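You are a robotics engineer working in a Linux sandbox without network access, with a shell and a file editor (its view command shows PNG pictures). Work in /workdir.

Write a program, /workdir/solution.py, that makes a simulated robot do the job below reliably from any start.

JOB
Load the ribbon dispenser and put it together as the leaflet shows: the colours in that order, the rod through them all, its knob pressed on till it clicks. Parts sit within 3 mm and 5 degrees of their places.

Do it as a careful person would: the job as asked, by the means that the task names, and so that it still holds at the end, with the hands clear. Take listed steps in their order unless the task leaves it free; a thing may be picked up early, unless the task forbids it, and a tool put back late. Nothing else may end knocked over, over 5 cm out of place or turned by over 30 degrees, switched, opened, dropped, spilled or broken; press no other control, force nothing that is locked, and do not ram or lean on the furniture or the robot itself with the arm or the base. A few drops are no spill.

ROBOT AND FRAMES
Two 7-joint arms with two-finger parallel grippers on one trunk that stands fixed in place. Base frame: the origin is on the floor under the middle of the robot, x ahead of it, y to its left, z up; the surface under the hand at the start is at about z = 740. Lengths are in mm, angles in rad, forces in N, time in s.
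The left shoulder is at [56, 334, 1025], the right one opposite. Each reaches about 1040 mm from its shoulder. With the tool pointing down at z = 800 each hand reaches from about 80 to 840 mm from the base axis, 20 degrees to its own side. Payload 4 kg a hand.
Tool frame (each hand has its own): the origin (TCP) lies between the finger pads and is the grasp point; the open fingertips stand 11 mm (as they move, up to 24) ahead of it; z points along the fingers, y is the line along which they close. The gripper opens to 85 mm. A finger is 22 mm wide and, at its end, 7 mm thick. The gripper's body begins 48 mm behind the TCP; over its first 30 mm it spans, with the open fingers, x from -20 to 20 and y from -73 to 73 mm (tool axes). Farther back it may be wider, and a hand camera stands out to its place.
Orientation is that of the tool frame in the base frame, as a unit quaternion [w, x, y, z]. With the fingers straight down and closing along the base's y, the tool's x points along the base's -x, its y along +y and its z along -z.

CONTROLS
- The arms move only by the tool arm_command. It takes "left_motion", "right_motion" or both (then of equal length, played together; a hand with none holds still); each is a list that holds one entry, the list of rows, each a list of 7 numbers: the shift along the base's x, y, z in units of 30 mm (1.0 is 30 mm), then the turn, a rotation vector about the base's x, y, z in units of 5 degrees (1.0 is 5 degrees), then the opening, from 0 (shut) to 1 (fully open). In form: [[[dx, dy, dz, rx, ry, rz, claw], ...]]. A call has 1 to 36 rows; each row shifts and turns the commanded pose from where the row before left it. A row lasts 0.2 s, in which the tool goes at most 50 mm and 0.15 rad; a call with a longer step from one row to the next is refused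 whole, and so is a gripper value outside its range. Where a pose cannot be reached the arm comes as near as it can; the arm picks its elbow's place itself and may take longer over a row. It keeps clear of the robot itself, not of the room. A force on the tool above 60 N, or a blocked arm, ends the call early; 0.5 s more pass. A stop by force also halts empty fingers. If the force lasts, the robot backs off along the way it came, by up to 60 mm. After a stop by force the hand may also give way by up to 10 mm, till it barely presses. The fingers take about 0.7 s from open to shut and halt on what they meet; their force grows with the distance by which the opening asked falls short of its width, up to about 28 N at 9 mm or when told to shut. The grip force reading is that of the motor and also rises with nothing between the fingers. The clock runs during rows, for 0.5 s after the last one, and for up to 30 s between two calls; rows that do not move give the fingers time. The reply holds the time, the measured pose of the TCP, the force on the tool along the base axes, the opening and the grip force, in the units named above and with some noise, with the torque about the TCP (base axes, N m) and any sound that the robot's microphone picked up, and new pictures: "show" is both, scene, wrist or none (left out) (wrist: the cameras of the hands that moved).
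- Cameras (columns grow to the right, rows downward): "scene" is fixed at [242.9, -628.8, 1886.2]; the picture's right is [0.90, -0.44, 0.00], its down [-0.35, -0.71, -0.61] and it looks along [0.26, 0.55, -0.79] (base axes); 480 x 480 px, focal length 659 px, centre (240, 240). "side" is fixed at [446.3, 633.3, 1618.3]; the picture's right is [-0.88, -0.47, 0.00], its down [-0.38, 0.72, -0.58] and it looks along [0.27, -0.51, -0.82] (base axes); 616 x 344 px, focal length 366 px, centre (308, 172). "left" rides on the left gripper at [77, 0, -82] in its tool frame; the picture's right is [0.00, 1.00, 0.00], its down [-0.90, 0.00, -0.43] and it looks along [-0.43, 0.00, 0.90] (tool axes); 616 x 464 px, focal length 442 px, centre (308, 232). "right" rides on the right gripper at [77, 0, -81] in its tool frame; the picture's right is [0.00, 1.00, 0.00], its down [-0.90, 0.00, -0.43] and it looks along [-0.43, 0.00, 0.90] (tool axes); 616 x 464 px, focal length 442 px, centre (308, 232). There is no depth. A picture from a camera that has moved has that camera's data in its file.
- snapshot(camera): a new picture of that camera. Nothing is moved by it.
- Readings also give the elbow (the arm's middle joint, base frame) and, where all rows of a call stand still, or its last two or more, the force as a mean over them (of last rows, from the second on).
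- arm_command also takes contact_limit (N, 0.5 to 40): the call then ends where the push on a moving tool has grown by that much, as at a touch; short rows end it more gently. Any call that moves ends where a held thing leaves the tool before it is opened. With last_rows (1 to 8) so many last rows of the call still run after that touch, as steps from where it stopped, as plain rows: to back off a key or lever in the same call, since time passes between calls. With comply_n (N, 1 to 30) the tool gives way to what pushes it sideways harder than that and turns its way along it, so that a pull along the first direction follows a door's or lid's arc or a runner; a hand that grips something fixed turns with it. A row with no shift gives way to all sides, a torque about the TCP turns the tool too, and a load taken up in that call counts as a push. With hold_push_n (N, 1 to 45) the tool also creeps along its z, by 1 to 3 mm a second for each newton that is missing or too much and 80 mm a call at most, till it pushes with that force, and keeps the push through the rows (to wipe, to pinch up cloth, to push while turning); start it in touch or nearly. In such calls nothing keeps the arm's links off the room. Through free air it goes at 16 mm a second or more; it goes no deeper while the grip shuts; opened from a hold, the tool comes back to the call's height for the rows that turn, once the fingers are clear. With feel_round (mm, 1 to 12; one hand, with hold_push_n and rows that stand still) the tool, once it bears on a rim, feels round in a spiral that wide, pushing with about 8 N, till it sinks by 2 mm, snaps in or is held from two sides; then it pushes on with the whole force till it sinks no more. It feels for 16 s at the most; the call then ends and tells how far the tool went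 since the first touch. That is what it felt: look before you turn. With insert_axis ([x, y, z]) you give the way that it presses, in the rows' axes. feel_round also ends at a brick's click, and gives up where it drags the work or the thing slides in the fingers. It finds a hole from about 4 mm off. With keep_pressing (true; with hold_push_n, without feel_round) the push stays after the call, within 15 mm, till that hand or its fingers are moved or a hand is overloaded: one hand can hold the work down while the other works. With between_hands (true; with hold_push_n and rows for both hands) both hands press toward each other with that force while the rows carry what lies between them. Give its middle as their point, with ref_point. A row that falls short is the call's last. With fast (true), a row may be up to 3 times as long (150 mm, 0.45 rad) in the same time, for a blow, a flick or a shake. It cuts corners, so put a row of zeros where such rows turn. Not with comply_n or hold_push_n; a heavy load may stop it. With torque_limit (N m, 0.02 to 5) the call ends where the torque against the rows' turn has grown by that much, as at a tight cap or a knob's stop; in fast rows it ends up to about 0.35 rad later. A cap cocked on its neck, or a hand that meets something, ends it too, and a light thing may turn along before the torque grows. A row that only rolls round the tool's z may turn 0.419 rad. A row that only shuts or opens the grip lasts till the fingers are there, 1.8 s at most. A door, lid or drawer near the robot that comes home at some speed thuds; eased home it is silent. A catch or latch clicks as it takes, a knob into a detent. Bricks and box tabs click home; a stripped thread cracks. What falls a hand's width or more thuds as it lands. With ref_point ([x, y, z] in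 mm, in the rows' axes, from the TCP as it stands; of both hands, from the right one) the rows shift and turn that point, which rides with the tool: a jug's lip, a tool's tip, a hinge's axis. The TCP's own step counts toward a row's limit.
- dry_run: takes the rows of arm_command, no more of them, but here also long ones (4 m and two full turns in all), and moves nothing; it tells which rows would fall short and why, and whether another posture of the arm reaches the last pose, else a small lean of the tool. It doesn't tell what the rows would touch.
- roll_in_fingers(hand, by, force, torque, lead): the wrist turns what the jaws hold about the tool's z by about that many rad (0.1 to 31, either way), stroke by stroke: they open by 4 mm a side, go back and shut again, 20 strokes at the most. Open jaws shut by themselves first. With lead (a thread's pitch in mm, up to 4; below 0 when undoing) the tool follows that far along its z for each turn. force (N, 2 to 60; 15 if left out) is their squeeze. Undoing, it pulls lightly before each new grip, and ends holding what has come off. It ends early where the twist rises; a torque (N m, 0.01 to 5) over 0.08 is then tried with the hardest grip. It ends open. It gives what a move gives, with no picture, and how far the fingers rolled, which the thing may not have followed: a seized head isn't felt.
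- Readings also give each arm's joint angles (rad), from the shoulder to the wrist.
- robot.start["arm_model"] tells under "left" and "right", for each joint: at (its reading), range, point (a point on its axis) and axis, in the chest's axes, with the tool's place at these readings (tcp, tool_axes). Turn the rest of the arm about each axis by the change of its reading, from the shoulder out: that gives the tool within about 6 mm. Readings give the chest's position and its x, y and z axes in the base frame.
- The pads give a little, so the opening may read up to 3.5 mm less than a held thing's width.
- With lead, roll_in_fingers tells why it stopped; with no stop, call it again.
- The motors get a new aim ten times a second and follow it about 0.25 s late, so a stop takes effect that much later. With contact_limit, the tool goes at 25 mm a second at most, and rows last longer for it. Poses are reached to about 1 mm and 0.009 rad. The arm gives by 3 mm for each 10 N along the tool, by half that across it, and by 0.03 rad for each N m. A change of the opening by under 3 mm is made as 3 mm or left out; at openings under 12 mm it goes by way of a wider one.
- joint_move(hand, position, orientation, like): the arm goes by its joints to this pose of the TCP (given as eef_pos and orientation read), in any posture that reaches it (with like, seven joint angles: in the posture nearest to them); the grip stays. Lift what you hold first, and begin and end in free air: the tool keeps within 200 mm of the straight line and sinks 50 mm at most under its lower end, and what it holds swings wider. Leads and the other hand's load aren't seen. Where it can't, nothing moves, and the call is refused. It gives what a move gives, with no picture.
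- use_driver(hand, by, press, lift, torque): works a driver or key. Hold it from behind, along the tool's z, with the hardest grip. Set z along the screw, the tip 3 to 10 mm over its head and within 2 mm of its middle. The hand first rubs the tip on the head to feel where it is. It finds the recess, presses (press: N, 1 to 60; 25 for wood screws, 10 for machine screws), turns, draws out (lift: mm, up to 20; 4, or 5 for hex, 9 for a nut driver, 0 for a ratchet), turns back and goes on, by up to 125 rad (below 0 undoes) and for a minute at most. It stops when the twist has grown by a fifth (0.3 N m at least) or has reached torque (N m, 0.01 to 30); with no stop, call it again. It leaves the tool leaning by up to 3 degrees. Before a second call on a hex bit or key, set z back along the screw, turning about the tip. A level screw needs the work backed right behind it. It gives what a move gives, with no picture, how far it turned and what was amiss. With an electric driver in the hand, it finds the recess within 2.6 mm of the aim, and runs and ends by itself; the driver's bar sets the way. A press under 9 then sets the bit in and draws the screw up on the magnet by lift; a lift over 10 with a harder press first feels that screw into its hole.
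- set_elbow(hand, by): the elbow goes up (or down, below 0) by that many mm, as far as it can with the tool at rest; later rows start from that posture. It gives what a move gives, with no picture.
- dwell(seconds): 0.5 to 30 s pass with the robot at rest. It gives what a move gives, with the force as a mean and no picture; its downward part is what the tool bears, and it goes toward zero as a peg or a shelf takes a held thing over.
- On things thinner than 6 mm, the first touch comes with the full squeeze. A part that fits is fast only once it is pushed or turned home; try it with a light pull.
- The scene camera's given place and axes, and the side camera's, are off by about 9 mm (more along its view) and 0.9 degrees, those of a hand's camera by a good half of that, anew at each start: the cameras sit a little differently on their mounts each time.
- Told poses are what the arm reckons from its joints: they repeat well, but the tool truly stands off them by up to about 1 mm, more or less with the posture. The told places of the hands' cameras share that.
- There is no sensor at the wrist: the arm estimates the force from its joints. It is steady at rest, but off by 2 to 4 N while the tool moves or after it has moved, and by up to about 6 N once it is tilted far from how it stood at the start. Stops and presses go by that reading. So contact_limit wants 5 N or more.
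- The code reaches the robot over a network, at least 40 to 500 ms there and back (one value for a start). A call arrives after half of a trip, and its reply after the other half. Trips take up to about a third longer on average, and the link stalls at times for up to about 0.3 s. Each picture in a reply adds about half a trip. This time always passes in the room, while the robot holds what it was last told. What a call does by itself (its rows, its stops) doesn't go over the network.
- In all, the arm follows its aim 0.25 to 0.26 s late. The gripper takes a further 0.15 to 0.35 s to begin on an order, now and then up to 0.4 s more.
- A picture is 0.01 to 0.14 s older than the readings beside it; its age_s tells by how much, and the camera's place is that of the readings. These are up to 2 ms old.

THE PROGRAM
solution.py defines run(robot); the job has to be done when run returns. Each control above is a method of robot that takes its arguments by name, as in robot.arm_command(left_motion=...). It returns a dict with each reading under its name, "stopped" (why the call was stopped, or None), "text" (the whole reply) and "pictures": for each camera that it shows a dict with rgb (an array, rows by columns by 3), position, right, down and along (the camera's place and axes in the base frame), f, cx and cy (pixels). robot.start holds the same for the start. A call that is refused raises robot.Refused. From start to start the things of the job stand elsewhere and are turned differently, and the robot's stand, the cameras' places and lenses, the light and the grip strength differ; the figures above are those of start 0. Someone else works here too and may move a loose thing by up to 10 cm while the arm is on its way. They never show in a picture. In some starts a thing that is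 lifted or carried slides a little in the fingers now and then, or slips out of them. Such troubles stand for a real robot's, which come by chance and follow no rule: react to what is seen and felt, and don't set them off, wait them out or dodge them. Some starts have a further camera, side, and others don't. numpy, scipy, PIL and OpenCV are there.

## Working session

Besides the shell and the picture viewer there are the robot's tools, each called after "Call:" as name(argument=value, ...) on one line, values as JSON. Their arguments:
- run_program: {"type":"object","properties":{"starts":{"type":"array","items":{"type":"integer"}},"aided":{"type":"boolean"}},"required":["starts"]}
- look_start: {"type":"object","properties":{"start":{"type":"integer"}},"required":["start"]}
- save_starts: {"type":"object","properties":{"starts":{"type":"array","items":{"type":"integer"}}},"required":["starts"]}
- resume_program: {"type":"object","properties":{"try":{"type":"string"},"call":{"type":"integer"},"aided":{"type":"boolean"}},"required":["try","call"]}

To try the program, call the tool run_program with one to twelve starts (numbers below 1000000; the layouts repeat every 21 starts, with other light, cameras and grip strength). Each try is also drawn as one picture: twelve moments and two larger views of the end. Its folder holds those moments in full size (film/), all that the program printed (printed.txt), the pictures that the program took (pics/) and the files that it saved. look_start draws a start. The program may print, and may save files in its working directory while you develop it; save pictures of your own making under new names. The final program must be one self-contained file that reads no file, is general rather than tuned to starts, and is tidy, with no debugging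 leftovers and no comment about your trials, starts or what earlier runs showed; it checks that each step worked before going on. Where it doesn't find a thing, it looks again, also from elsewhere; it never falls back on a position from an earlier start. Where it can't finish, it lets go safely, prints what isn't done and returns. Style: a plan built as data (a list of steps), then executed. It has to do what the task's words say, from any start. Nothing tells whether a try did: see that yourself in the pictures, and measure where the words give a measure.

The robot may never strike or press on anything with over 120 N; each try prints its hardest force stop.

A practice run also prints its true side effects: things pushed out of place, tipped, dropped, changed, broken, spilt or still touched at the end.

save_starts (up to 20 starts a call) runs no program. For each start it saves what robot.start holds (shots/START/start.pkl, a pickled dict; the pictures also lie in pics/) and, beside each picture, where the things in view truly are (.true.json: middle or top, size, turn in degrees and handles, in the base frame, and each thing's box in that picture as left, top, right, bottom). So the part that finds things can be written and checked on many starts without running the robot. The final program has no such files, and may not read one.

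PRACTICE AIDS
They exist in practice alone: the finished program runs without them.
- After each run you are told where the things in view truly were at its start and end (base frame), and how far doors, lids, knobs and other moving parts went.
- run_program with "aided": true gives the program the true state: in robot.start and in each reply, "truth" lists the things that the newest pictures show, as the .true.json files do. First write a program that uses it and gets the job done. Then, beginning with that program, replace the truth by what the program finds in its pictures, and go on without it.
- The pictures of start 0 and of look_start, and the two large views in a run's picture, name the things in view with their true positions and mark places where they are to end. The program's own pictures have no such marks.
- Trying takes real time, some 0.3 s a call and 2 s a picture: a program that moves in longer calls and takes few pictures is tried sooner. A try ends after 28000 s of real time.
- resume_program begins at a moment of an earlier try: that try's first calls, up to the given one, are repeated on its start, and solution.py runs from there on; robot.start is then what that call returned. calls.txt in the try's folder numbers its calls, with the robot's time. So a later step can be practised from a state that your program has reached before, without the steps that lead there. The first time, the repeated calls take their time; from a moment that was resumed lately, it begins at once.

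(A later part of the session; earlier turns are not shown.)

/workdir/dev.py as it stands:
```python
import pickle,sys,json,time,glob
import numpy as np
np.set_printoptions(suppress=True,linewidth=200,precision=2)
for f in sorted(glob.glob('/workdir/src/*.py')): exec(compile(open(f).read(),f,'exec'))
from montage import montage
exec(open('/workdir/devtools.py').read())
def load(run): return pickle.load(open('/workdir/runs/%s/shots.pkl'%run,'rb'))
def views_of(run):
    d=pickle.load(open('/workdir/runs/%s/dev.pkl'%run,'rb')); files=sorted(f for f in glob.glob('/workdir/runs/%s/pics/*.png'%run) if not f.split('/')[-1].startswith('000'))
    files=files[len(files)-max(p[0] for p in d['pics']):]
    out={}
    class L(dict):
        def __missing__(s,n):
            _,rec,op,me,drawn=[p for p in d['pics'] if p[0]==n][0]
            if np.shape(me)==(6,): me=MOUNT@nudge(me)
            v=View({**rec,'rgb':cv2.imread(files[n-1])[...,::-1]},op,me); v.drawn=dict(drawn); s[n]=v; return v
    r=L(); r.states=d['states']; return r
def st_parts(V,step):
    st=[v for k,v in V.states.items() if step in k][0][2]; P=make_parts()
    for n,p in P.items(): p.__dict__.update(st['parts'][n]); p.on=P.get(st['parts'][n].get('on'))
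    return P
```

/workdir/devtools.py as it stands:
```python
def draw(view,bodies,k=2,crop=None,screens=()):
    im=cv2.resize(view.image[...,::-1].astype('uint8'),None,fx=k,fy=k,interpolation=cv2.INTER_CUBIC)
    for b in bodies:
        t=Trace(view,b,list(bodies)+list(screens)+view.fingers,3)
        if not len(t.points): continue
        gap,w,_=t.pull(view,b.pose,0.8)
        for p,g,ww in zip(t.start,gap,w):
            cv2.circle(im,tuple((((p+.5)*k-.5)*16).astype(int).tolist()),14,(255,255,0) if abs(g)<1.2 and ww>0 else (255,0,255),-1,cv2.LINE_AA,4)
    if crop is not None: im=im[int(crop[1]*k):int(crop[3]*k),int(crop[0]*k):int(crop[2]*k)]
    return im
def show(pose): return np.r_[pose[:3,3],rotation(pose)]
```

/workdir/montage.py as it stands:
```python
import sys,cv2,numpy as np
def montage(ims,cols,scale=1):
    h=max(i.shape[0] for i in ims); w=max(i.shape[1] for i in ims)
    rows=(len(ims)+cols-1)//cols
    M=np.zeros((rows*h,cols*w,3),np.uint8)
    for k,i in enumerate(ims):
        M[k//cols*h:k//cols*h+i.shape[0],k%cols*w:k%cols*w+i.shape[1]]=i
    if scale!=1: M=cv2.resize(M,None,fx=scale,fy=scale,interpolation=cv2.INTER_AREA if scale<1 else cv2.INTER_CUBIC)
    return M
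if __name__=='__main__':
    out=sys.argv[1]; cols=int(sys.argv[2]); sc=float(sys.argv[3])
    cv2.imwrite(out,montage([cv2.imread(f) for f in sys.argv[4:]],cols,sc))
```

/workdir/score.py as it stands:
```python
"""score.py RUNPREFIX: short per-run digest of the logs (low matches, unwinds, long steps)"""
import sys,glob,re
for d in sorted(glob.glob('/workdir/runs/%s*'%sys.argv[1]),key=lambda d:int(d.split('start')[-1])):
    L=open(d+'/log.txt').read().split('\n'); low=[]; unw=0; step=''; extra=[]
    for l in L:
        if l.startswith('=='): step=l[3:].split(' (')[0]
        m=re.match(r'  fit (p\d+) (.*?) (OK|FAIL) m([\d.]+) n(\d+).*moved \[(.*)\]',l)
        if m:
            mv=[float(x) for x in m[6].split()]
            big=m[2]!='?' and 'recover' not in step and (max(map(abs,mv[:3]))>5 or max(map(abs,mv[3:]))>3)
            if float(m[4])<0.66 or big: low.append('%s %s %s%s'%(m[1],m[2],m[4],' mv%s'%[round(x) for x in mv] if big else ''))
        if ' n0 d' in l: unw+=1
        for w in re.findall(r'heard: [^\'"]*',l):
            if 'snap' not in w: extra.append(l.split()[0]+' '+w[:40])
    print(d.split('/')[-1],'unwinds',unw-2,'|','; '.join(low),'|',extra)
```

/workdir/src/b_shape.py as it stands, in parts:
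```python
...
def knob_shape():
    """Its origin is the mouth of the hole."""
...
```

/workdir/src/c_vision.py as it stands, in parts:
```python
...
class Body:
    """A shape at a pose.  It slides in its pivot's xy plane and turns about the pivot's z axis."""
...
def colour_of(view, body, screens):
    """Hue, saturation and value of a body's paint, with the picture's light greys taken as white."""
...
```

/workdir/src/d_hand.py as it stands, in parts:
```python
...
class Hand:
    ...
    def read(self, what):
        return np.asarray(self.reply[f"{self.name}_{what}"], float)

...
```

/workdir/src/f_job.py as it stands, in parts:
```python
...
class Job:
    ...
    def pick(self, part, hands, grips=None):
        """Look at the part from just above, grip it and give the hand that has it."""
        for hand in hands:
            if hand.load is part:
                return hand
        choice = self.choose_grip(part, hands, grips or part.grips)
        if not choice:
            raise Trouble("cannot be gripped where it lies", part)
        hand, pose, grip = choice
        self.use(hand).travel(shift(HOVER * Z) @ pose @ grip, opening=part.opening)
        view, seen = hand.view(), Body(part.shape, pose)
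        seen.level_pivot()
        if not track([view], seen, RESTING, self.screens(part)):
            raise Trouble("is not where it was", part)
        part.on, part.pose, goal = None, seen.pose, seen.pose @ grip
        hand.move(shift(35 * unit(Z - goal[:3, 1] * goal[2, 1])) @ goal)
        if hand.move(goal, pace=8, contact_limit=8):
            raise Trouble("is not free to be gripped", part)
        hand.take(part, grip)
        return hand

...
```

Call:
run_program(starts=[7,8,2,9,10,11,12,13])

```text
start 7: the program ran to its end; ended at 540 s after 287 calls; force stops 0; side effects: none; picture: runs/027_start7/film.png
truly, at the start (base frame, mm): dispenser frame middle [686.0, 93.0, 782.0], turned -93.0 degrees; ribbon reel middle [694.0, 460.0, 777.0], turned -163.0 degrees; ribbon reel middle [626.0, 371.0, 777.0], turned -163.0 degrees; ribbon reel middle [713.0, 398.0, 777.0], turned -163.0 degrees; ribbon reel middle [587.0, 495.0, 777.0], turned -163.0 degrees; ribbon reel middle [675.0, 522.0, 777.0], turned -163.0 degrees; ribbon reel middle [606.0, 433.0, 777.0], turned -163.0 degrees; back panel middle [773.0, 485.0, 781.0], turned -73.0 degrees; notched guide middle [707.0, -191.0, 766.0], turned -91.0 degrees; reel rod middle [658.0, -190.0, 764.0], turned -1.0 degrees; dispenser lid middle [790.0, -193.0, 773.0], turned -91.0 degrees; end knob middle [607.0, -188.0, 759.0], turned 179.0 degrees; reel rack middle [678.0, 455.0, 752.0], turned -73.0 degrees; rod board middle [712.0, -191.0, 752.0], turned -91.0 degrees
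truly, at the end (base frame, mm): dispenser frame middle [497.0, -6.0, 782.0], turned -90.0 degrees; ribbon reel middle [496.0, 78.0, 781.0], turned -180.0 degrees; ribbon reel middle [498.0, 44.0, 781.0], turned -180.0 degrees; ribbon reel middle [497.0, 11.0, 781.0], turned 0.0 degrees; ribbon reel middle [497.0, -24.0, 781.0], turned 0.0 degrees; ribbon reel middle [498.0, -57.0, 781.0], turned -180.0 degrees; ribbon reel middle [497.0, -91.0, 781.0], turned -180.0 degrees; back panel middle [534.0, -6.0, 785.0], turned -90.0 degrees; notched guide middle [460.0, -6.0, 770.0], turned -90.0 degrees; reel rod middle [497.0, -10.0, 780.0], turned 0.0 degrees; dispenser lid middle [497.0, -6.0, 831.0], turned -90.0 degrees; end knob middle [497.0, 119.0, 780.0], turned -180.0 degrees; reel rack middle [678.0, 455.0, 752.0], turned -72.0 degrees; rod board middle [712.0, -191.0, 752.0], turned -91.0 degrees
The dispenser is loaded and put together.
calls 287 pics 60 clock 540 real 658

start 8: the program ran to its end; ended at 509 s after 273 calls; force stops 0; side effects: none; picture: runs/027_start8/film.png
truly, at the start (base frame, mm): dispenser frame middle [636.0, 54.0, 782.0], turned -87.0 degrees; ribbon reel middle [646.0, 412.0, 777.0], turned 177.0 degrees; ribbon reel middle [550.0, 352.0, 777.0], turned 177.0 degrees; ribbon reel middle [642.0, 347.0, 777.0], turned 177.0 degrees; ribbon reel middle [558.0, 482.0, 777.0], turned 177.0 degrees; ribbon reel middle [650.0, 477.0, 777.0], turned 177.0 degrees; ribbon reel middle [554.0, 417.0, 777.0], turned 177.0 degrees; back panel middle [729.0, 407.0, 781.0], turned -93.0 degrees; notched guide middle [655.0, -225.0, 766.0], turned -90.0 degrees; reel rod middle [606.0, -225.0, 764.0], turned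 0.0 degrees; dispenser lid middle [738.0, -225.0, 773.0], turned -90.0 degrees; end knob middle [555.0, -225.0, 759.0], turned 180.0 degrees; reel rack middle [629.0, 413.0, 752.0], turned -93.0 degrees
truly, at the end (base frame, mm): dispenser frame middle [450.0, -6.0, 782.0], turned -91.0 degrees; ribbon reel middle [450.0, 78.0, 781.0], turned 179.0 degrees; ribbon reel middle [451.0, 45.0, 781.0], turned 179.0 degrees; ribbon reel middle [450.0, 10.0, 781.0], turned 180.0 degrees; ribbon reel middle [450.0, -24.0, 781.0], turned 179.0 degrees; ribbon reel middle [449.0, -57.0, 781.0], turned 179.0 degrees; ribbon reel middle [449.0, -91.0, 781.0], turned 179.0 degrees; back panel middle [487.0, -7.0, 785.0], turned -91.0 degrees; notched guide middle [413.0, -7.0, 770.0], turned -90.0 degrees; reel rod middle [449.0, -10.0, 780.0], turned -1.0 degrees; dispenser lid middle [449.0, -6.0, 831.0], turned -91.0 degrees; end knob middle [451.0, 119.0, 780.0], turned -1.0 degrees; reel rack middle [628.0, 413.0, 752.0], turned -93.0 degrees; rod board middle [660.0, -225.0, 752.0], turned -90.0 degrees
[p9 c25] stand the frame on the mat: the frame is not where it was
The dispenser is loaded and put together.
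calls 273 pics 56 clock 509 real 629

start 2: the program ran to its end; ended at 921 s after 428 calls; force stops 0; side effects: none; picture: runs/027_start2/film.png
truly, at the start (base frame, mm): dispenser frame middle [741.0, 151.0, 782.0], turned -62.0 degrees; ribbon reel middle [745.0, 481.0, 777.0], turned -163.0 degrees; ribbon reel middle [677.0, 391.0, 777.0], turned -163.0 degrees; ribbon reel middle [765.0, 419.0, 777.0], turned -163.0 degrees; ribbon reel middle [638.0, 515.0, 777.0], turned -163.0 degrees; ribbon reel middle [726.0, 543.0, 777.0], turned -163.0 degrees; ribbon reel middle [657.0, 453.0, 777.0], turned -163.0 degrees; back panel middle [824.0, 505.0, 781.0], turned -73.0 degrees; notched guide middle [755.0, -175.0, 766.0], turned -90.0 degrees; reel rod middle [706.0, -175.0, 764.0], turned 0.0 degrees; dispenser lid middle [838.0, -175.0, 773.0], turned -90.0 degrees; end knob middle [655.0, -175.0, 759.0], turned 180.0 degrees; reel rack middle [729.0, 476.0, 752.0], turned -73.0 degrees
truly, at the end (base frame, mm): dispenser frame middle [505.0, -8.0, 782.0], turned -90.0 degrees; ribbon reel middle [506.0, 77.0, 781.0], turned 180.0 degrees; ribbon reel middle [505.0, 43.0, 781.0], turned 0.0 degrees; ribbon reel middle [505.0, 9.0, 781.0], turned 180.0 degrees; ribbon reel middle [505.0, -25.0, 781.0], turned 180.0 degrees; ribbon reel middle [505.0, -59.0, 781.0], turned 0.0 degrees; ribbon reel middle [506.0, -93.0, 781.0], turned -180.0 degrees; back panel middle [542.0, -9.0, 785.0], turned -90.0 degrees; notched guide middle [468.0, -9.0, 770.0], turned -90.0 degrees; reel rod middle [504.0, -11.0, 780.0], turned 0.0 degrees; dispenser lid middle [505.0, -7.0, 831.0], turned -90.0 degrees; end knob middle [504.0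, 117.0, 780.0], turned 0.0 degrees; reel rack middle [727.0, 475.0, 752.0], turned -72.0 degrees
[p35 c175] press the knob on: the knob is not between the fingers
[p43 c266] press the knob on: the right arm was held up: out of reach
[p44 c271] press the knob on: the knob is not where it was
[p48 c281] press the knob on: the knob is not where it was
[p52 c291] press the knob on: the knob is not where it was
[p79 c423] put the lid on: the lid does not sit in its place
EXC ValueError('matmul: Input operand 1 has a mismatch in its core dimension 0, with gufunc signature (n?,k),(k,m?)->(n?,m?) (size 3 is different from 0)')
calls 428 pics 80 clock 920 real 1347

start 9: the program ran to its end; ended at 554 s after 243 calls; force stops 0; side effects: none; picture: runs/027_start9/film.png
truly, at the start (base frame, mm): dispenser frame middle [642.0, -38.0, 782.0], turned -114.0 degrees; ribbon reel middle [696.0, 295.0, 777.0], turned 179.0 degrees; ribbon reel middle [603.0, 232.0, 777.0], turned 179.0 degrees; ribbon reel middle [695.0, 230.0, 777.0], turned 179.0 degrees; ribbon reel middle [605.0, 362.0, 777.0], turned 179.0 degrees; ribbon reel middle [697.0, 360.0, 777.0], turned 179.0 degrees; ribbon reel middle [604.0, 297.0, 777.0], turned 179.0 degrees; back panel middle [779.0, 294.0, 781.0], turned -91.0 degrees; notched guide middle [705.0, -325.0, 766.0], turned -90.0 degrees; reel rod middle [656.0, -325.0, 764.0], turned 0.0 degrees; dispenser lid middle [788.0, -325.0, 773.0], turned -90.0 degrees; end knob middle [605.0, -325.0, 759.0], turned 180.0 degrees; rod board middle [710.0, -325.0, 752.0], turned -90.0 degrees
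truly, at the end (base frame, mm): dispenser frame middle [501.0, -6.0, 782.0], turned -90.0 degrees; ribbon reel middle [501.0, 79.0, 781.0], turned 180.0 degrees; ribbon reel middle [501.0, 44.0, 781.0], turned 180.0 degrees; ribbon reel middle [500.0, 11.0, 781.0], turned 180.0 degrees; ribbon reel middle [502.0, -23.0, 781.0], turned 180.0 degrees; ribbon reel middle [500.0, -57.0, 781.0], turned 180.0 degrees; ribbon reel middle [500.0, -91.0, 781.0], turned 180.0 degrees; back panel middle [731.0, 294.0, 781.0], turned -91.0 degrees; notched guide middle [464.0, -8.0, 770.0], turned -90.0 degrees; reel rod middle [500.0, -10.0, 780.0], turned 0.0 degrees; dispenser lid middle [788.0, -325.0, 773.0], turned -90.0 degrees; end knob middle [500.0, 119.0, 780.0], turned 180.0 degrees; reel rack middle [632.0, 296.0, 752.0], turned -91.0 degrees; rod board middle [710.0, -325.0, 752.0], turned -90.0 degrees
[p47 c237] slot in the back panel: the panel is not where it was
EXC ValueError('matmul: Input operand 1 has a mismatch in its core dimension 0, with gufunc signature (n?,k),(k,m?)->(n?,m?) (size 3 is different from 0)')
calls 243 pics 49 clock 553 real 704

start 10: the program ran to its end; ended at 608 s after 286 calls; force stops 0; side effects: none; picture: runs/027_start10/film.png
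truly, at the start (base frame, mm): dispenser frame middle [651.0, 13.0, 782.0], turned -101.0 degrees; ribbon reel middle [718.0, 319.0, 777.0], turned -175.0 degrees; ribbon reel middle [632.0, 246.0, 777.0], turned -175.0 degrees; ribbon reel middle [724.0, 254.0, 777.0], turned -175.0 degrees; ribbon reel middle [621.0, 376.0, 777.0], turned -175.0 degrees; ribbon reel middle [713.0, 384.0, 777.0], turned -175.0 degrees; ribbon reel middle [627.0, 311.0, 777.0], turned -175.0 degrees; back panel middle [801.0, 326.0, 781.0], turned -85.0 degrees; notched guide middle [705.0, -325.0, 766.0], turned -90.0 degrees; reel rod middle [656.0, -325.0, 764.0], turned 0.0 degrees; dispenser lid middle [788.0, -325.0, 773.0], turned -90.0 degrees; end knob middle [605.0, -325.0, 759.0], turned 180.0 degrees; reel rack middle [701.0, 317.0, 752.0], turned -85.0 degrees
truly, at the end (base frame, mm): dispenser frame middle [503.0, -4.0, 782.0], turned -90.0 degrees; ribbon reel middle [504.0, 81.0, 781.0], turned -180.0 degrees; ribbon reel middle [503.0, 47.0, 781.0], turned -180.0 degrees; ribbon reel middle [504.0, 12.0, 781.0], turned 0.0 degrees; ribbon reel middle [504.0, -22.0, 781.0], turned -180.0 degrees; ribbon reel middle [503.0, -55.0, 781.0], turned -180.0 degrees; ribbon reel middle [502.0, -89.0, 781.0], turned 0.0 degrees; back panel middle [540.0, -3.0, 785.0], turned -90.0 degrees; notched guide middle [466.0, -5.0, 770.0], turned -90.0 degrees; reel rod middle [502.0, -8.0, 780.0], turned 0.0 degrees; dispenser lid middle [503.0, -4.0, 831.0], turned -90.0 degrees; end knob middle [502.0, 121.0, 780.0], turned -180.0 degrees; reel rack middle [701.0, 318.0, 752.0], turned -85.0 degrees; rod board middle [709.0, -325.0, 752.0], turned -90.0 degrees
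The dispenser is loaded and put together.
calls 286 pics 58 clock 608 real 765

start 11: the program ran to its end; ended at 586 s after 278 calls; force stops 0; side effects: none; picture: runs/027_start11/film.png
truly, at the start (base frame, mm): dispenser frame middle [695.0, 71.0, 782.0], turned -113.0 degrees; ribbon reel middle [753.0, 368.0, 777.0], turned -172.0 degrees; ribbon reel middle [671.0, 291.0, 777.0], turned -172.0 degrees; ribbon reel middle [762.0, 304.0, 777.0], turned -172.0 degrees; ribbon reel middle [653.0, 420.0, 777.0], turned -172.0 degrees; ribbon reel middle [744.0, 433.0, 777.0], turned -172.0 degrees; ribbon reel middle [662.0, 356.0, 777.0], turned -172.0 degrees; back panel middle [835.0, 379.0, 781.0], turned -82.0 degrees; notched guide middle [758.0, -249.0, 766.0], turned -90.0 degrees; reel rod middle [708.0, -249.0, 764.0], turned 0.0 degrees; dispenser lid middle [841.0, -249.0, 773.0], turned -90.0 degrees; end knob middle [657.0, -249.0, 759.0], turned 180.0 degrees; reel rack middle [736.0, 366.0, 752.0], turned -82.0 degrees
truly, at the end (base frame, mm): dispenser frame middle [500.0, -2.0, 782.0], turned -90.0 degrees; ribbon reel middle [500.0, 83.0, 781.0], turned 0.0 degrees; ribbon reel middle [501.0, 49.0, 781.0], turned 0.0 degrees; ribbon reel middle [500.0, 15.0, 781.0], turned 0.0 degrees; ribbon reel middle [500.0, -19.0, 781.0], turned 0.0 degrees; ribbon reel middle [499.0, -53.0, 781.0], turned 180.0 degrees; ribbon reel middle [500.0, -87.0, 781.0], turned 180.0 degrees; back panel middle [537.0, -2.0, 785.0], turned -90.0 degrees; notched guide middle [463.0, -2.0, 770.0], turned -90.0 degrees; reel rod middle [500.0, -5.0, 780.0], turned 0.0 degrees; dispenser lid middle [501.0, -2.0, 831.0], turned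 -90.0 degrees; end knob middle [501.0, 123.0, 780.0], turned 0.0 degrees; reel rack middle [736.0, 366.0, 752.0], turned -82.0 degrees; rod board middle [763.0, -249.0, 752.0], turned -90.0 degrees
The dispenser is loaded and put together.
calls 278 pics 60 clock 586 real 709

start 12: the program ran to its end; ended at 419 s after 202 calls; force stops 0; side effects: none; picture: runs/027_start12/film.png
truly, at the start (base frame, mm): dispenser frame middle [697.0, 2.0, 782.0], turned -74.0 degrees; ribbon reel middle [739.0, 312.0, 777.0], turned -169.0 degrees; ribbon reel middle [662.0, 230.0, 777.0], turned -169.0 degrees; ribbon reel middle [752.0, 248.0, 777.0], turned -169.0 degrees; ribbon reel middle [636.0, 357.0, 777.0], turned -169.0 degrees; ribbon reel middle [726.0, 375.0, 777.0], turned -169.0 degrees; ribbon reel middle [649.0, 294.0, 777.0], turned -169.0 degrees; back panel middle [820.0, 328.0, 781.0], turned -79.0 degrees; notched guide middle [755.0, -325.0, 766.0], turned -90.0 degrees; reel rod middle [706.0, -325.0, 764.0], turned 0.0 degrees; dispenser lid middle [838.0, -325.0, 773.0], turned -90.0 degrees; end knob middle [655.0, -325.0, 759.0], turned 180.0 degrees
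truly, at the end (base frame, mm): dispenser frame middle [501.0, -2.0, 782.0], turned -90.0 degrees; ribbon reel middle [500.0, 82.0, 781.0], turned -179.0 degrees; ribbon reel middle [501.0, 49.0, 781.0], turned -180.0 degrees; ribbon reel middle [500.0, 14.0, 781.0], turned -180.0 degrees; ribbon reel middle [502.0, -19.0, 781.0], turned -179.0 degrees; ribbon reel middle [502.0, -53.0, 781.0], turned -180.0 degrees; ribbon reel middle [501.0, -87.0, 781.0], turned -180.0 degrees; back panel middle [822.0, 329.0, 781.0], turned -79.0 degrees; notched guide middle [755.0, -325.0, 766.0], turned -90.0 degrees; reel rod middle [500.0, -6.0, 780.0], turned 0.0 degrees; dispenser lid middle [838.0, -325.0, 773.0], turned -90.0 degrees; end knob middle [499.0, 123.0, 780.0], turned -180.0 degrees; rod board middle [760.0, -325.0, 752.0], turned -90.0 degrees; reel rack middle [724.0, 309.0, 752.0], turned -79.0 degrees
[p37 c195] slot in the guide: the guide cannot be gripped where it lies
EXC ValueError('matmul: Input operand 1 has a mismatch in its core dimension 0, with gufunc signature (n?,k),(k,m?)->(n?,m?) (size 3 is different from 0)')
calls 202 pics 39 clock 419 real 568

start 13: the program ran to its end; ended at 523 s after 257 calls; force stops 0; side effects: none; picture: runs/027_start13/film.png
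truly, at the start (base frame, mm): dispenser frame middle [628.0, 31.0, 782.0], turned -91.0 degrees; ribbon reel middle [656.0, 330.0, 777.0], turned 178.0 degrees; ribbon reel middle [562.0, 269.0, 777.0], turned 178.0 degrees; ribbon reel middle [654.0, 265.0, 777.0], turned 178.0 degrees; ribbon reel middle [566.0, 398.0, 777.0], turned 178.0 degrees; ribbon reel middle [658.0, 395.0, 777.0], turned 178.0 degrees; ribbon reel middle [564.0, 334.0, 777.0], turned 178.0 degrees; back panel middle [739.0, 327.0, 781.0], turned -92.0 degrees; notched guide middle [655.0, -263.0, 766.0], turned -90.0 degrees; reel rod middle [606.0, -264.0, 764.0], turned 0.0 degrees; dispenser lid middle [738.0, -263.0, 773.0], turned -90.0 degrees; end knob middle [555.0, -264.0, 759.0], turned -180.0 degrees; reel rack middle [639.0, 331.0, 752.0], turned -92.0 degrees; rod board middle [660.0, -263.0, 752.0], turned -90.0 degrees; ribbon dispenser leaflet middle [907.0, 13.0, 873.0], turned -90.0 degrees
truly, at the end (base frame, mm): dispenser frame middle [450.0, -6.0, 782.0], turned -90.0 degrees; ribbon reel middle [451.0, 79.0, 781.0], turned 180.0 degrees; ribbon reel middle [451.0, 44.0, 781.0], turned 180.0 degrees; ribbon reel middle [451.0, 10.0, 781.0], turned 180.0 degrees; ribbon reel middle [451.0, -23.0, 781.0], turned 180.0 degrees; ribbon reel middle [449.0, -57.0, 781.0], turned 180.0 degrees; ribbon reel middle [449.0, -91.0, 781.0], turned 180.0 degrees; back panel middle [487.0, -6.0, 785.0], turned -90.0 degrees; notched guide middle [414.0, -6.0, 770.0], turned -90.0 degrees; reel rod middle [450.0, -10.0, 780.0], turned 0.0 degrees; dispenser lid middle [450.0, -6.0, 831.0], turned -91.0 degrees; end knob middle [450.0, 119.0, 780.0], turned 180.0 degrees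; reel rack middle [638.0, 331.0, 752.0], turned -92.0 degrees; rod board middle [660.0, -263.0, 752.0], turned -90.0 degrees
The dispenser is loaded and put together.
calls 257 pics 52 clock 523 real 674
```

```bash
cd /workdir && python score.py 027 | cut -c1-520; ./L 027_start8 "stand the frame" 150 | tail -9; ./L 027_start9 "draw the rack" 150 | tail -4;  ./L 027_start9 "slot in the back" 150; ./L 027_start2 "put the lid" 150 | tail -14; python montage.py v/a.png 4 0.6 runs/027_start*/leaflet.jpg
```

```text
027_start2 unwinds 2 | p38 knob 0.51; p41 knob 0.65; p43 knob 0.56; p43 knob 0.56; p44 knob 0.38; p48 knob 0.00; p52 knob 0.40; p68 panel 0.63 | []
027_start7 unwinds 1 | p54 lid 0.90 mv[-3, -2, -8, 0, 5, 0]; p56 lid 0.95 mv[4, 2, 9, 0, -4, 0] | []
027_start8 unwinds 1 | p9 frame 0.26 | []
027_start9 unwinds 1 | p38 guide 0.97 mv[-2, -5, 0, 0, 0, 0]; p47 panel 0.56 | []
027_start10 unwinds 1 |  | []
027_start11 unwinds 1 | p34 knob 0.91 mv[9, 0, 0, 0, 0, 0]; p45 panel 0.64; p54 lid 0.86 mv[-8, -11, -21, 0, -2, 0]; p56 frame 0.61; p56 lid 0.72 mv[10, 12, 21, -1, -2, 0] | []
027_start12 unwinds 0 |  | []
027_start13 unwinds 1 |  | []
== stand the frame on the mat (call 23, t67)
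 c24 t71 l n11 d[-69.4 32.4 -149.6] r[-1.7 56. 3.4] @ [634.1, 53.4, 850.5] F [0.0, -0.2, -0.1] o 25.1 
 fit p9 frame FAIL m0.26 n726 [635.72 52.44 740. 0. 0. 3.38] moved [0. -0. 0. 0. 0. 0.]
!! TROUBLE the frame is not where it was
 c232 t528 l n1 d[0. 0. 0.] @ [558.3, 297.7, 772.2] F [0.8, 0.0, 0.6] o 41.9 
 c233 t529 l n2 d[0. 0. 70.] @ [558.5, 297.3, 842.2] F [-0.2, -0.2, -1.2] o 41.9 
 c234 t532 l n6 d[12.7 -1.7 170.9] r[-0.2 -25. 0.9] @ [571.1, 295.1, 1013.3] F [0.9, 1.1, 0.2] o 85.1 
 fit p46 rack OK m0.99 n359 [633.82 295.24 739.37 0. -0.28 -0.74] moved [0.65 -0.2 0.19 0. -0. -0.05]
== slot in the back panel (call 235, t532)
 c236 t538 l n19 d[162.3 -1.4 -120.2] r[-15.9 16.1 89.3] @ [733.2, 294.2, 892.0] F [-0.5, 2.6, -0.3] o 20.5 
 fit p47 panel FAIL m0.56 n261 [733.11 293.96 748. 0. 0. -0.74] moved [0. 0. 0. 0. 0. 0.]
!! TROUBLE the panel is not where it was
 c413 t897 r n14 d[-332.9 166.6 -7.] r[0. -0. 0.2] @ [500.1, -7.4, 866.3] F [1.7, 0.9, 0.0] o 21.6 
 c414 t900 l n8 d[-23.2 -187.6 -49.4] r[0. -40. -0.] @ [407.4, 162.1, 970.4] F [0.6, 0.1, 3.2] o 85.2 
 c416 t904 l n9 d[146.8 -0.4 22.] r[0. 48. 0.] @ [555.0, 161.3, 992.1] F [-0.7, -1.3, 2.1] o 85.2 
 fit p77 frame OK m0.85 n413 [504.7 -8.56 739.87 -0.01 0.01 -0.2] moved [-0.08 -0.62 -0.13 -0.01 0.01 -0.02]
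 fit p77 lid OK m0.88 n326 [503.82 -8.12 837.03 -0.11 -1.02 0.17] moved [-0.21 -0.77 1.64 -0.06 -1.02 0.53]
 c418 t906 r n1 d[0.1 0.5 0.1] r[0.1 1. -0.5] @ [500.6, -7.6, 866.3] F [0.3, 0.6, -0.3] o 21.6 
 c419 t908 r n5 d[-0. -0. -19.9] @ [501.1, -7.1, 848.4] F [1.8, 0.4, 2.2] o 21.6 {'cl': 7} 
 fit p78 frame OK m0.94 n356 [503.94 -8.37 739.84 -0. -0. -0.06] moved [-0.22 -0.15 -0.16 -0. -0. 0.14]
 fit p78 lid OK m0.94 n165 [504.57 -7.84 818.23 -0.11 0.87 -0.41] moved [0.29 0.02 -0.83 0.01 0.85 0.01]
 c421 t911 r n1 d[0. 0. 0.] @ [500.7, -7.2, 848.3] F [1.8, 0.5, 1.0] o 40.0 
 c422 t912 r n2 d[0. 0. 70.] @ [500.4, -7.2, 917.4] F [1.2, -0.1, 0.8] o 40.0 
 fit p79 frame OK m0.95 n355 [503.95 -8.39 739.82 -0. -0. -0.04] moved [0. -0.02 -0.18 -0. -0. 0.02]
 fit p79 lid OK m0.88 n243 [502.16 -8.42 814.83 0.44 1.59 -0.72] moved [-1.79 -0.04 -2. 0.44 1.59 -0.68]
!! TROUBLE the lid does not sit in its place
```

View /workdir/v/a.png

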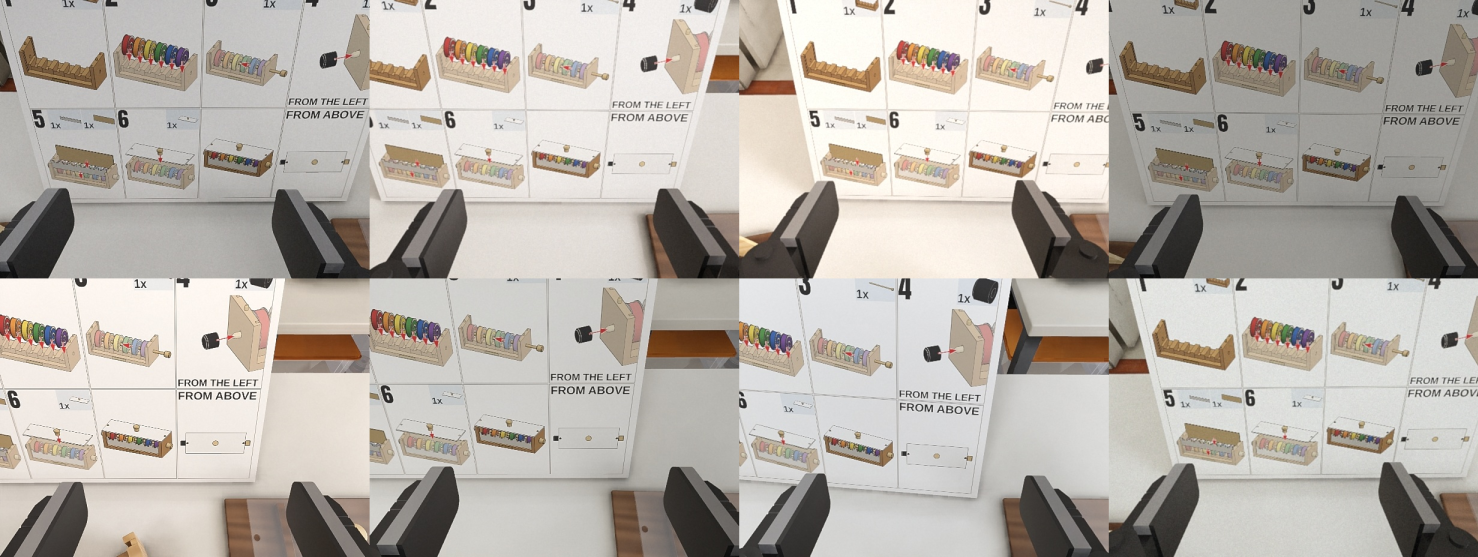

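```bash
cd /workdir && sed -n '/== lay the knob/,/== slot in the guide/p' runs/027_start2/log.txt | grep -v '^  view' | sed -E 's/ +/ /g; s/ ?T \[[^]]*\]//; s/ J \[[^]]*\]//; s/\[ /[/g; s/ \]/]/g; s/r\[-?0\. -?0\. -?0\.\] //; s/contact_limit/cl/' > /tmp/k.txt; grep -n "fit\|==\|!!" /tmp/k.txt | cut -c1-125 | head -42; sed -n '/fit p43 knob/,/TROUBLE/p' /tmp/k.txt | cut -c1-130 | awk 'NR<16 || NR%8==0' | head -30
```

```text
1:== lay the knob on the mat (call 155, t345)
4: fit p33 knob OK m0.91 n116 [654.33 -184.68 758.94 0. 0. 0.21] moved [-0.51 0.58 -0.06 0. 0. 0.26]
14: fit p34 knob OK m0.91 n116 [393.89 -17.44 750.71 -0. 0.05 0.33] moved [-2.22 -1.08 0.07 0. -0. -0.04]
15:== press the knob on (call 168, t375)
18: fit p35 knob OK m0.88 n121 [393.51 -16.92 751.03 0. 0.05 0.78] moved [-0.37 0.53 0.32 0. 0. 0.46]
23:!! TROUBLE the knob is not between the fingers
24:== recover press the knob on#175
31: fit p38 knob FAIL m0.51 n256 [386.21 -93.54 748.29 80.13 45.88 48.62] moved [0. 0. 0. 0. -0. 0.]
39: fit p41 knob OK m0.65 n263 [387.16 -84.81 751.24 -0.41 -3.32 173.75] moved [-0.15 -0.95 -2.43 -0.06 0. 1.21]
40: fit p41 frame OK m0.81 n436 [503.13 -4.96 739.78 -0.01 0. 0.27] moved [1.11 0.7 -0.22 -0.01 0. -0.1]
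41:== press the knob on (call 194, t440)
44: fit p42 knob OK m0.67 n120 [386.05 -87.6 751.26 -0.4 -3.33 174.33] moved [0.8 2.9 0.14 -0. -0.02 0.58]
51: fit p43 frame OK m0.98 n248 [502.42 -6.03 739.5 0.01 0.01 0.41] moved [-0.71 -1.07 -0.5 0.01 0.01 0.14]
52: fit p43 knob FAIL m0.56 n98 [501.45 120.93 873.99 -0.04 0.16 0.55] moved [0. 0. -0. -0. -0. -0.]
53: fit p43 knob OK m0.56 n98 [501.4 122.77 874.53 2.23 0.17 0.55] moved [-0.03 1.84 0.54 2.26 0. 0.]
156:!! TROUBLE the right arm was held up: out of reach
157:== recover press the knob on#266
160:== press the knob on (call 268, t580)
163: fit p44 knob FAIL m0.38 n91 [499.16 112.98 779.11 0.1 -0.18 0.44] moved [-0. 0. 0. -0. 0. 0.]
164:!! TROUBLE the knob is not where it was
165:== recover press the knob on#271
171: fit p47 knob OK m0.69 n225 [527.88 127.78 767.54 -0.01 2.67 -179.69] moved [-8.37 -0.14 12.17 -1.26 -0. 0.04]
172: fit p47 frame OK m0.81 n459 [504.85 -7.52 740.02 -0.01 0.01 0.35] moved [2.42 -1.51 0.02 -0.01 0.01 -0.07]
173:== press the knob on (call 279, t606)
175: fit p48 knob FAIL m0.00 n0 [527.88 127.78 767.54 -0.01 2.67 -179.69] moved [0. 0. 0. 0. 0. 0.]
176:!! TROUBLE the knob is not where it was
177:== recover press the knob on#281
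183: fit p51 knob OK m0.89 n244 [519.8 109.26 786.39 0.32 0.01 0.12] moved [1. -1. -0.38 -0.25 0. 0.15]
184: fit p51 frame OK m0.77 n562 [504.41 -7.84 739.72 -0.01 0.02 0.29] moved [-0.45 -0.31 -0.28 -0.01 0.02 -0.05]
185:== press the knob on (call 289, t630)
187: fit p52 knob FAIL m0.40 n86 [519.8 109.26 786.39 0.32 0.01 0.12] moved [-0. 0. 0. -0. -0. -0.]
188:!! TROUBLE the knob is not where it was
189:== recover press the knob on#291
195: fit p55 knob OK m0.90 n256 [496.5 145.22 739.36 24.48 -114.35 -113.68] moved [-0. -3.2 -2.84 2.6 0. 0.02]
196: fit p55 frame OK m0.85 n452 [504.35 -7.48 739.66 -0.01 0.01 0.3] moved [-0.05 0.36 -0.34 -0.01 0.01 0.01]
197:== press the knob on (call 299, t655)
199: fit p56 knob OK m0.74 n125 [495.85 145.3 739.53 40.58 101.71 101.31] moved [0.53 0.17 -0.39 -0. 0.03 0.]
210: fit p57 knob OK m0.76 n129 [397.88 -17.24 751.31 -0.01 0.01 0.49] moved [-0.52 0.81 0.62 0. -0. 0.19]
212: fit p58 knob OK m0.86 n121 [398.08 -16.96 751.63 -0.01 0.01 0.69] moved [0.2 0.27 0.31 0. -0. 0.2]
218: fit p59 frame OK m0.98 n259 [504.01 -8.06 739.52 0.02 0.02 0.33] moved [-0.35 -0.57 -0.48 0.02 0.02 0.03]
219: fit p59 knob OK m0.88 n96 [503.63 117.55 874.38 0.14 0.21 0.3] moved [-0.02 1.33 -0.42 0.07 0. 0.]
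255: fit p60 frame OK m0.84 n430 [504.55 -8.39 739.61 -0. 0.01 -0.02] moved [0.54 -0.33 -0.39 -0. 0.01 -0.35]
 fit p43 knob FAIL m0.56 n98 [501.45 120.93 873.99 -0.04 0.16 0.55] moved [0. 0. -0. -0. -0. -0.]
 fit p43 knob OK m0.56 n98 [501.4 122.77 874.53 2.23 0.17 0.55] moved [-0.03 1.84 0.54 2.26 0. 0.]
 c205 t471 l n9 d[-0.7 7.6 -96.1] r[-2.2 -0. 0.1] @ [500.7, 150.8, 794.4] F [0.7, -2.2, 3.8] o 21.1 
 c206 t476 r n18 d[73.7 172.7 -226.8] r[7.6 7.7 -89.6] @ [503.5, -176.8, 793.3] F [0.2, 0.3, -1.2] o 0.0 
 c207 t477 r n4 d[-0.1 20. 0.] @ [503.2, -156.7, 793.0] F [0.9, 1.2, 0.5] o 0.0 {'cl': 10} 
 c208 t478 l n1 d[0.6 -2. 0.2] r[0. 0. -0.1] @ [501.7, 149.0, 795.0] F [-0.6, -1.0, 3.6] o 21.1 
 c209 t480 l n6 d[0.1 -17. -0.] r[0. 0. -0.1] @ [501.8, 143.0, 794.6] F [0.7, 0.0, 1.8] o 21.1 {'cl': 7} ["stopped in row 5 (left 
 c210 t481 l n2 d[0.3 5.4 3.3] r[0.1 -0. -0.4] @ [501.9, 148.5, 798.3] F [-0.5, -2.5, 3.1] o 21.1 
 c211 t483 l n6 d[0.1 -17. -0.] @ [502.7, 140.8, 798.0] F [0.9, 1.2, 3.7] o 21.1 {'cl': 7} ["stopped in row 5 (left hand): the for
 c212 t485 l n3 d[-0.6 7.6 -5.1] r[0. -0. 0.1] @ [501.4, 148.4, 792.9] F [0.4, -1.5, 4.4] o 21.1 
 c213 t487 l n6 d[0.1 -17. -0.] @ [502.2, 138.7, 793.4] F [1.2, 1.7, 2.2] o 21.1 {'cl': 7} ["stopped in row 6 (left hand): the for
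 c214 t488 l n3 d[2.4 9.7 2.] r[-0.1 -0.1 0.1] @ [504.5, 148.7, 795.5] F [0.0, -3.1, 3.3] o 21.1 
 c215 t490 l n6 d[0.1 -17. -0.] @ [504.2, 136.8, 795.4] F [0.3, 0.7, 0.8] o 21.1 {'cl': 7} ["stopped in row 6 (left hand): the for
 c216 t492 l n4 d[-4.6 11.6 -0.] r[-0.1 -0.1 0.1] @ [499.0, 148.9, 794.8] F [1.2, -1.9, 1.1] o 21.1 
 c217 t494 l n6 d[0.1 -17. -0.] @ [499.7, 134.4, 794.5] F [2.1, -0.6, 3.3] o 21.1 {'cl': 7} ["stopped in row 6 (left hand): the fo
 c218 t496 l n4 d[0. -2. -0.] @ [499.2, 134.9, 795.2] F [0.9, 2.4, 4.4] o 21.1 
 c222 t502 l n4 d[0. -2. -0.] @ [500.5, 134.3, 795.5] F [-0.9, 14.2, 4.6] o 21.1 
 c226 t509 l n4 d[0. -2. -0.] @ [502.2, 133.7, 795.4] F [-0.6, 24.4, 6.9] o 21.1 
 c230 t515 l n4 d[0. -2. -0.] @ [503.3, 133.0, 794.9] F [-1.7, 35.7, 5.0] o 21.1 
 c234 t525 l n18 d[-0.1 20.6 0.] @ [499.1, 123.0, 795.4] F [0.7, -1.8, 0.6] o 21.1 
 c240 t534 r n4 d[-0. 2. 0.] @ [504.8, -166.2, 792.2] F [2.0, -0.6, -1.0] o 0.0 
 c244 t541 r n4 d[-0. 2. 0.] @ [505.3, -157.9, 792.7] F [0.2, -0.3, -1.3] o 0.0 
 c248 t547 r n4 d[-0. 2. 0.] @ [505.4, -154.9, 792.5] F [0.3, -8.8, -0.9] o 0.0 
 c252 t554 r n4 d[-0. 2. 0.] @ [506.6, -154.7, 792.6] F [-0.7, -18.6, 2.1] o 0.0 
 c256 t560 r n4 d[-0. 2. 0.] @ [506.8, -154.3, 792.8] F [-0.9, -29.9, 3.7] o 0.0 
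 c260 t567 r n4 d[-0. 2. 0.] @ [508.0, -154.0, 792.8] F [-2.0, -40.5, 4.7] o 0.0 
 c266 t578 r n2 d[0. 0. 70.] @ [505.0, -181.1, 862.4] F [0.9, -0.7, -2.1] o 0.0 
```

```bash
cd /workdir && python montage.py v/a.png 3 0.83 runs/027_start2/f035.jpg runs/027_start2/f038.jpg runs/027_start2/f042.jpg runs/027_start2/f043.jpg runs/027_start2/f044.jpg runs/027_start2/f048.jpg
```

```text
(no output)
```

View /workdir/v/a.png

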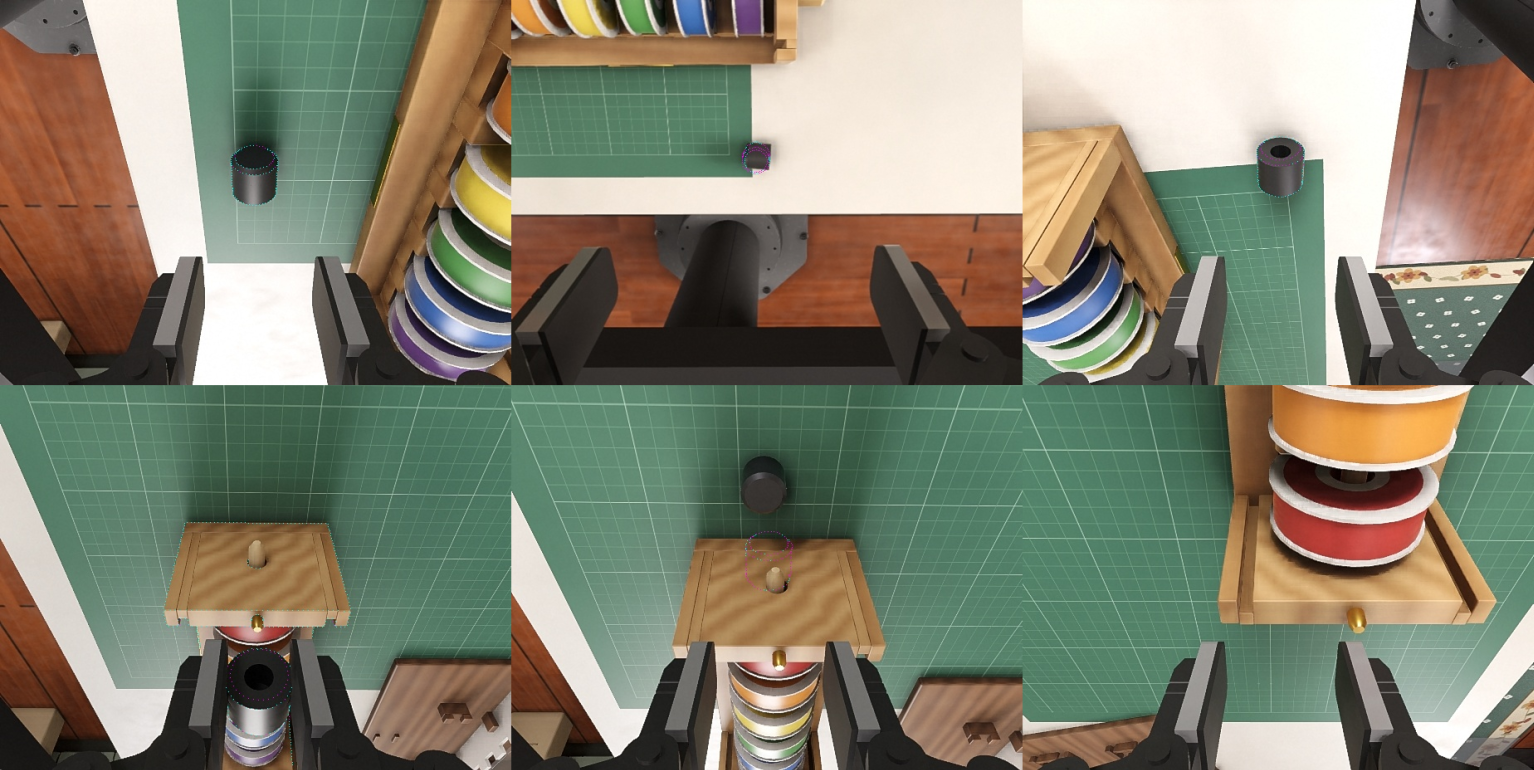

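```bash
cd /workdir && grep -h "c26[2-6] " runs/027_start2/log.txt | sed -E 's/ +/ /g; s/ ?T \[[^]]*\]//' | cut -c1-260; python montage.py v/a.png 3 0.83 runs/027_start2/f050.jpg runs/027_start2/f051.jpg runs/027_start9/f047.jpg runs/027_start11/f053.jpg runs/027_start11/f054.jpg runs/027_start11/f056.jpg
```

```text
 c262 t574 l n23 d[-0.2 31.3 0. ] r[0. 0. 0.] @ [501.9, 132.3, 784.4] F [1.3, -1.4, 3.5] o 0.0 J [0.6, 0.7, 0.3, -0.3, -1.8] 
 c262 t574 r n23 d[ 0.3 -41.4 -0. ] r[0. 0. 0.] @ [505.0, -165.8, 792.5] F [1.8, 1.0, -0.4] o 0.0 J [0.3, 0.7, 0.1, -0.5, -1.4] 
 c263 t575 l n1 d[-0.1 15. 0. ] r[ 0. 0. -0.] @ [501.6, 147.0, 785.3] F [2.5, -0.9, 1.3] o 0.0 J [0.6, 0.7, 0.3, -0.3, -1.7] 
 c264 t576 l n2 d[ 0. 0. 70.] r[0. 0. 0.] @ [501.7, 147.2, 855.4] F [1.1, 0.3, 2.2] o 0.0 J [0.6, 0.6, 0.3, -0.2, -1.8] 
 c265 t577 r n1 d[ 0.1 -15. -0. ] r[-0. -0. 0.] @ [505.0, -180.9, 792.0] F [0.8, 0.7, -0.4] o 0.0 J [0.3, 0.7, 0.1, -0.5, -1.4] 
 c266 t578 r n2 d[ 0. 0. 70.] r[-0. -0. 0.] @ [505.0, -181.1, 862.4] F [0.9, -0.7, -2.1] o 0.0 J [0.3, 0.6, 0.2, -0.4, -1.5] 
```

View /workdir/v/a.png

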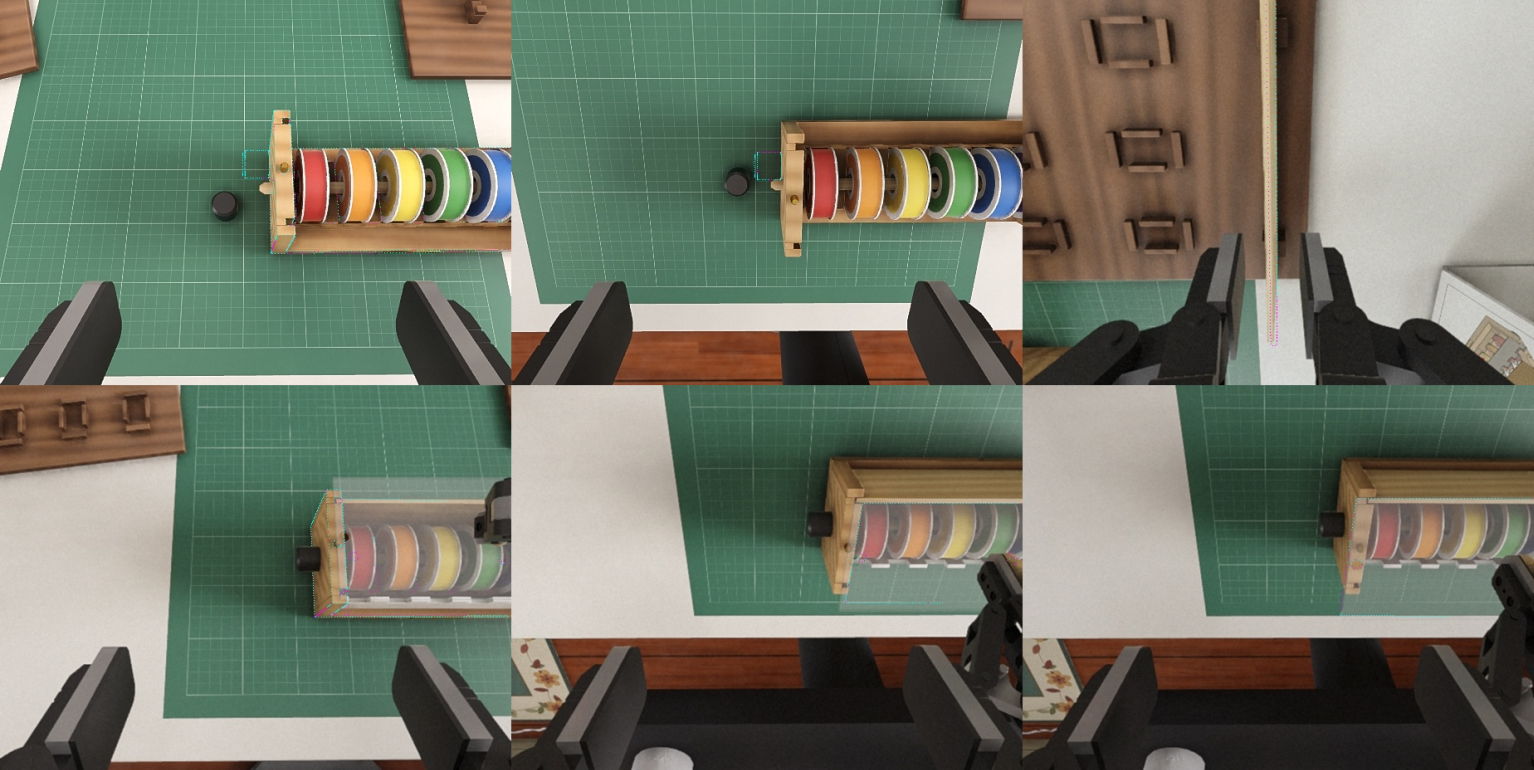

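```bash
cd /workdir && cat > t1.py <<'EOF'
exec(open('dev.py').read())
K=knob_shape()
for run in sorted(glob.glob('runs/027*')):
    run=run.split('/')[-1]; V=views_of(run); d=pickle.load(open(f'runs/{run}/dev.pkl','rb'))
    out=[]
    for p in d['pics']:
        dr=dict(p[4])
        if 'knob' in dr and len(out)<(4 if run!='027_start2' else 20):
            v=V[p[0]]; c=colour_of(v,Body(K,dr['knob']),[]); out.append('p%d s%.2f v%.2f'%(p[0],c[1],c[2]))
    print(run,*out,sep=' | ')
EOF
python t1.py
```

```text
027_start10 | p33 s0.15 v0.17 | p34 s0.16 v0.18 | p35 s0.08 v0.16 | p36 s0.04 v0.25
027_start11 | p33 s0.14 v0.18 | p34 s0.06 v0.15 | p35 s0.09 v0.17 | p36 s0.06 v0.17
027_start12 | p33 s0.21 v0.18 | p34 s0.11 v0.15 | p35 s0.15 v0.17 | p36 s0.14 v0.20
027_start13 | p33 s0.17 v0.18 | p34 s0.12 v0.17 | p35 s0.03 v0.15 | p36 s0.04 v0.19
027_start2 | p33 s0.21 v0.19 | p34 s0.12 v0.15 | p35 s0.10 v0.18 | p37 s0.03 v0.25 | p38 s0.04 v0.25 | p40 s0.05 v0.50 | p41 s0.09 v0.30 | p42 s0.05 v0.28 | p43 s0.05 v0.16 | p44 s0.56 v0.56 | p46 s0.28 v0.65 | p47 s0.25 v0.40 | p48 s0.51 v0.69 | p50 s0.35 v0.52 | p51 s0.27 v0.28 | p52 s0.53 v0.67 | p54 s0.03 v0.27 | p55 s0.06 v0.25 | p56 s0.03 v0.22 | p57 s0.12 v0.17
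027_start7 | p33 s0.14 v0.17 | p34 s0.12 v0.15 | p35 s0.10 v0.16 | p36 s0.08 v0.14
027_start8 | p37 s0.20 v0.20 | p38 s0.16 v0.18 | p39 s0.12 v0.16 | p40 s0.04 v0.17
027_start9 | p33 s0.18 v0.20 | p34 s0.12 v0.18 | p35 s0.04 v0.17 | p36 s0.07 v0.21
```

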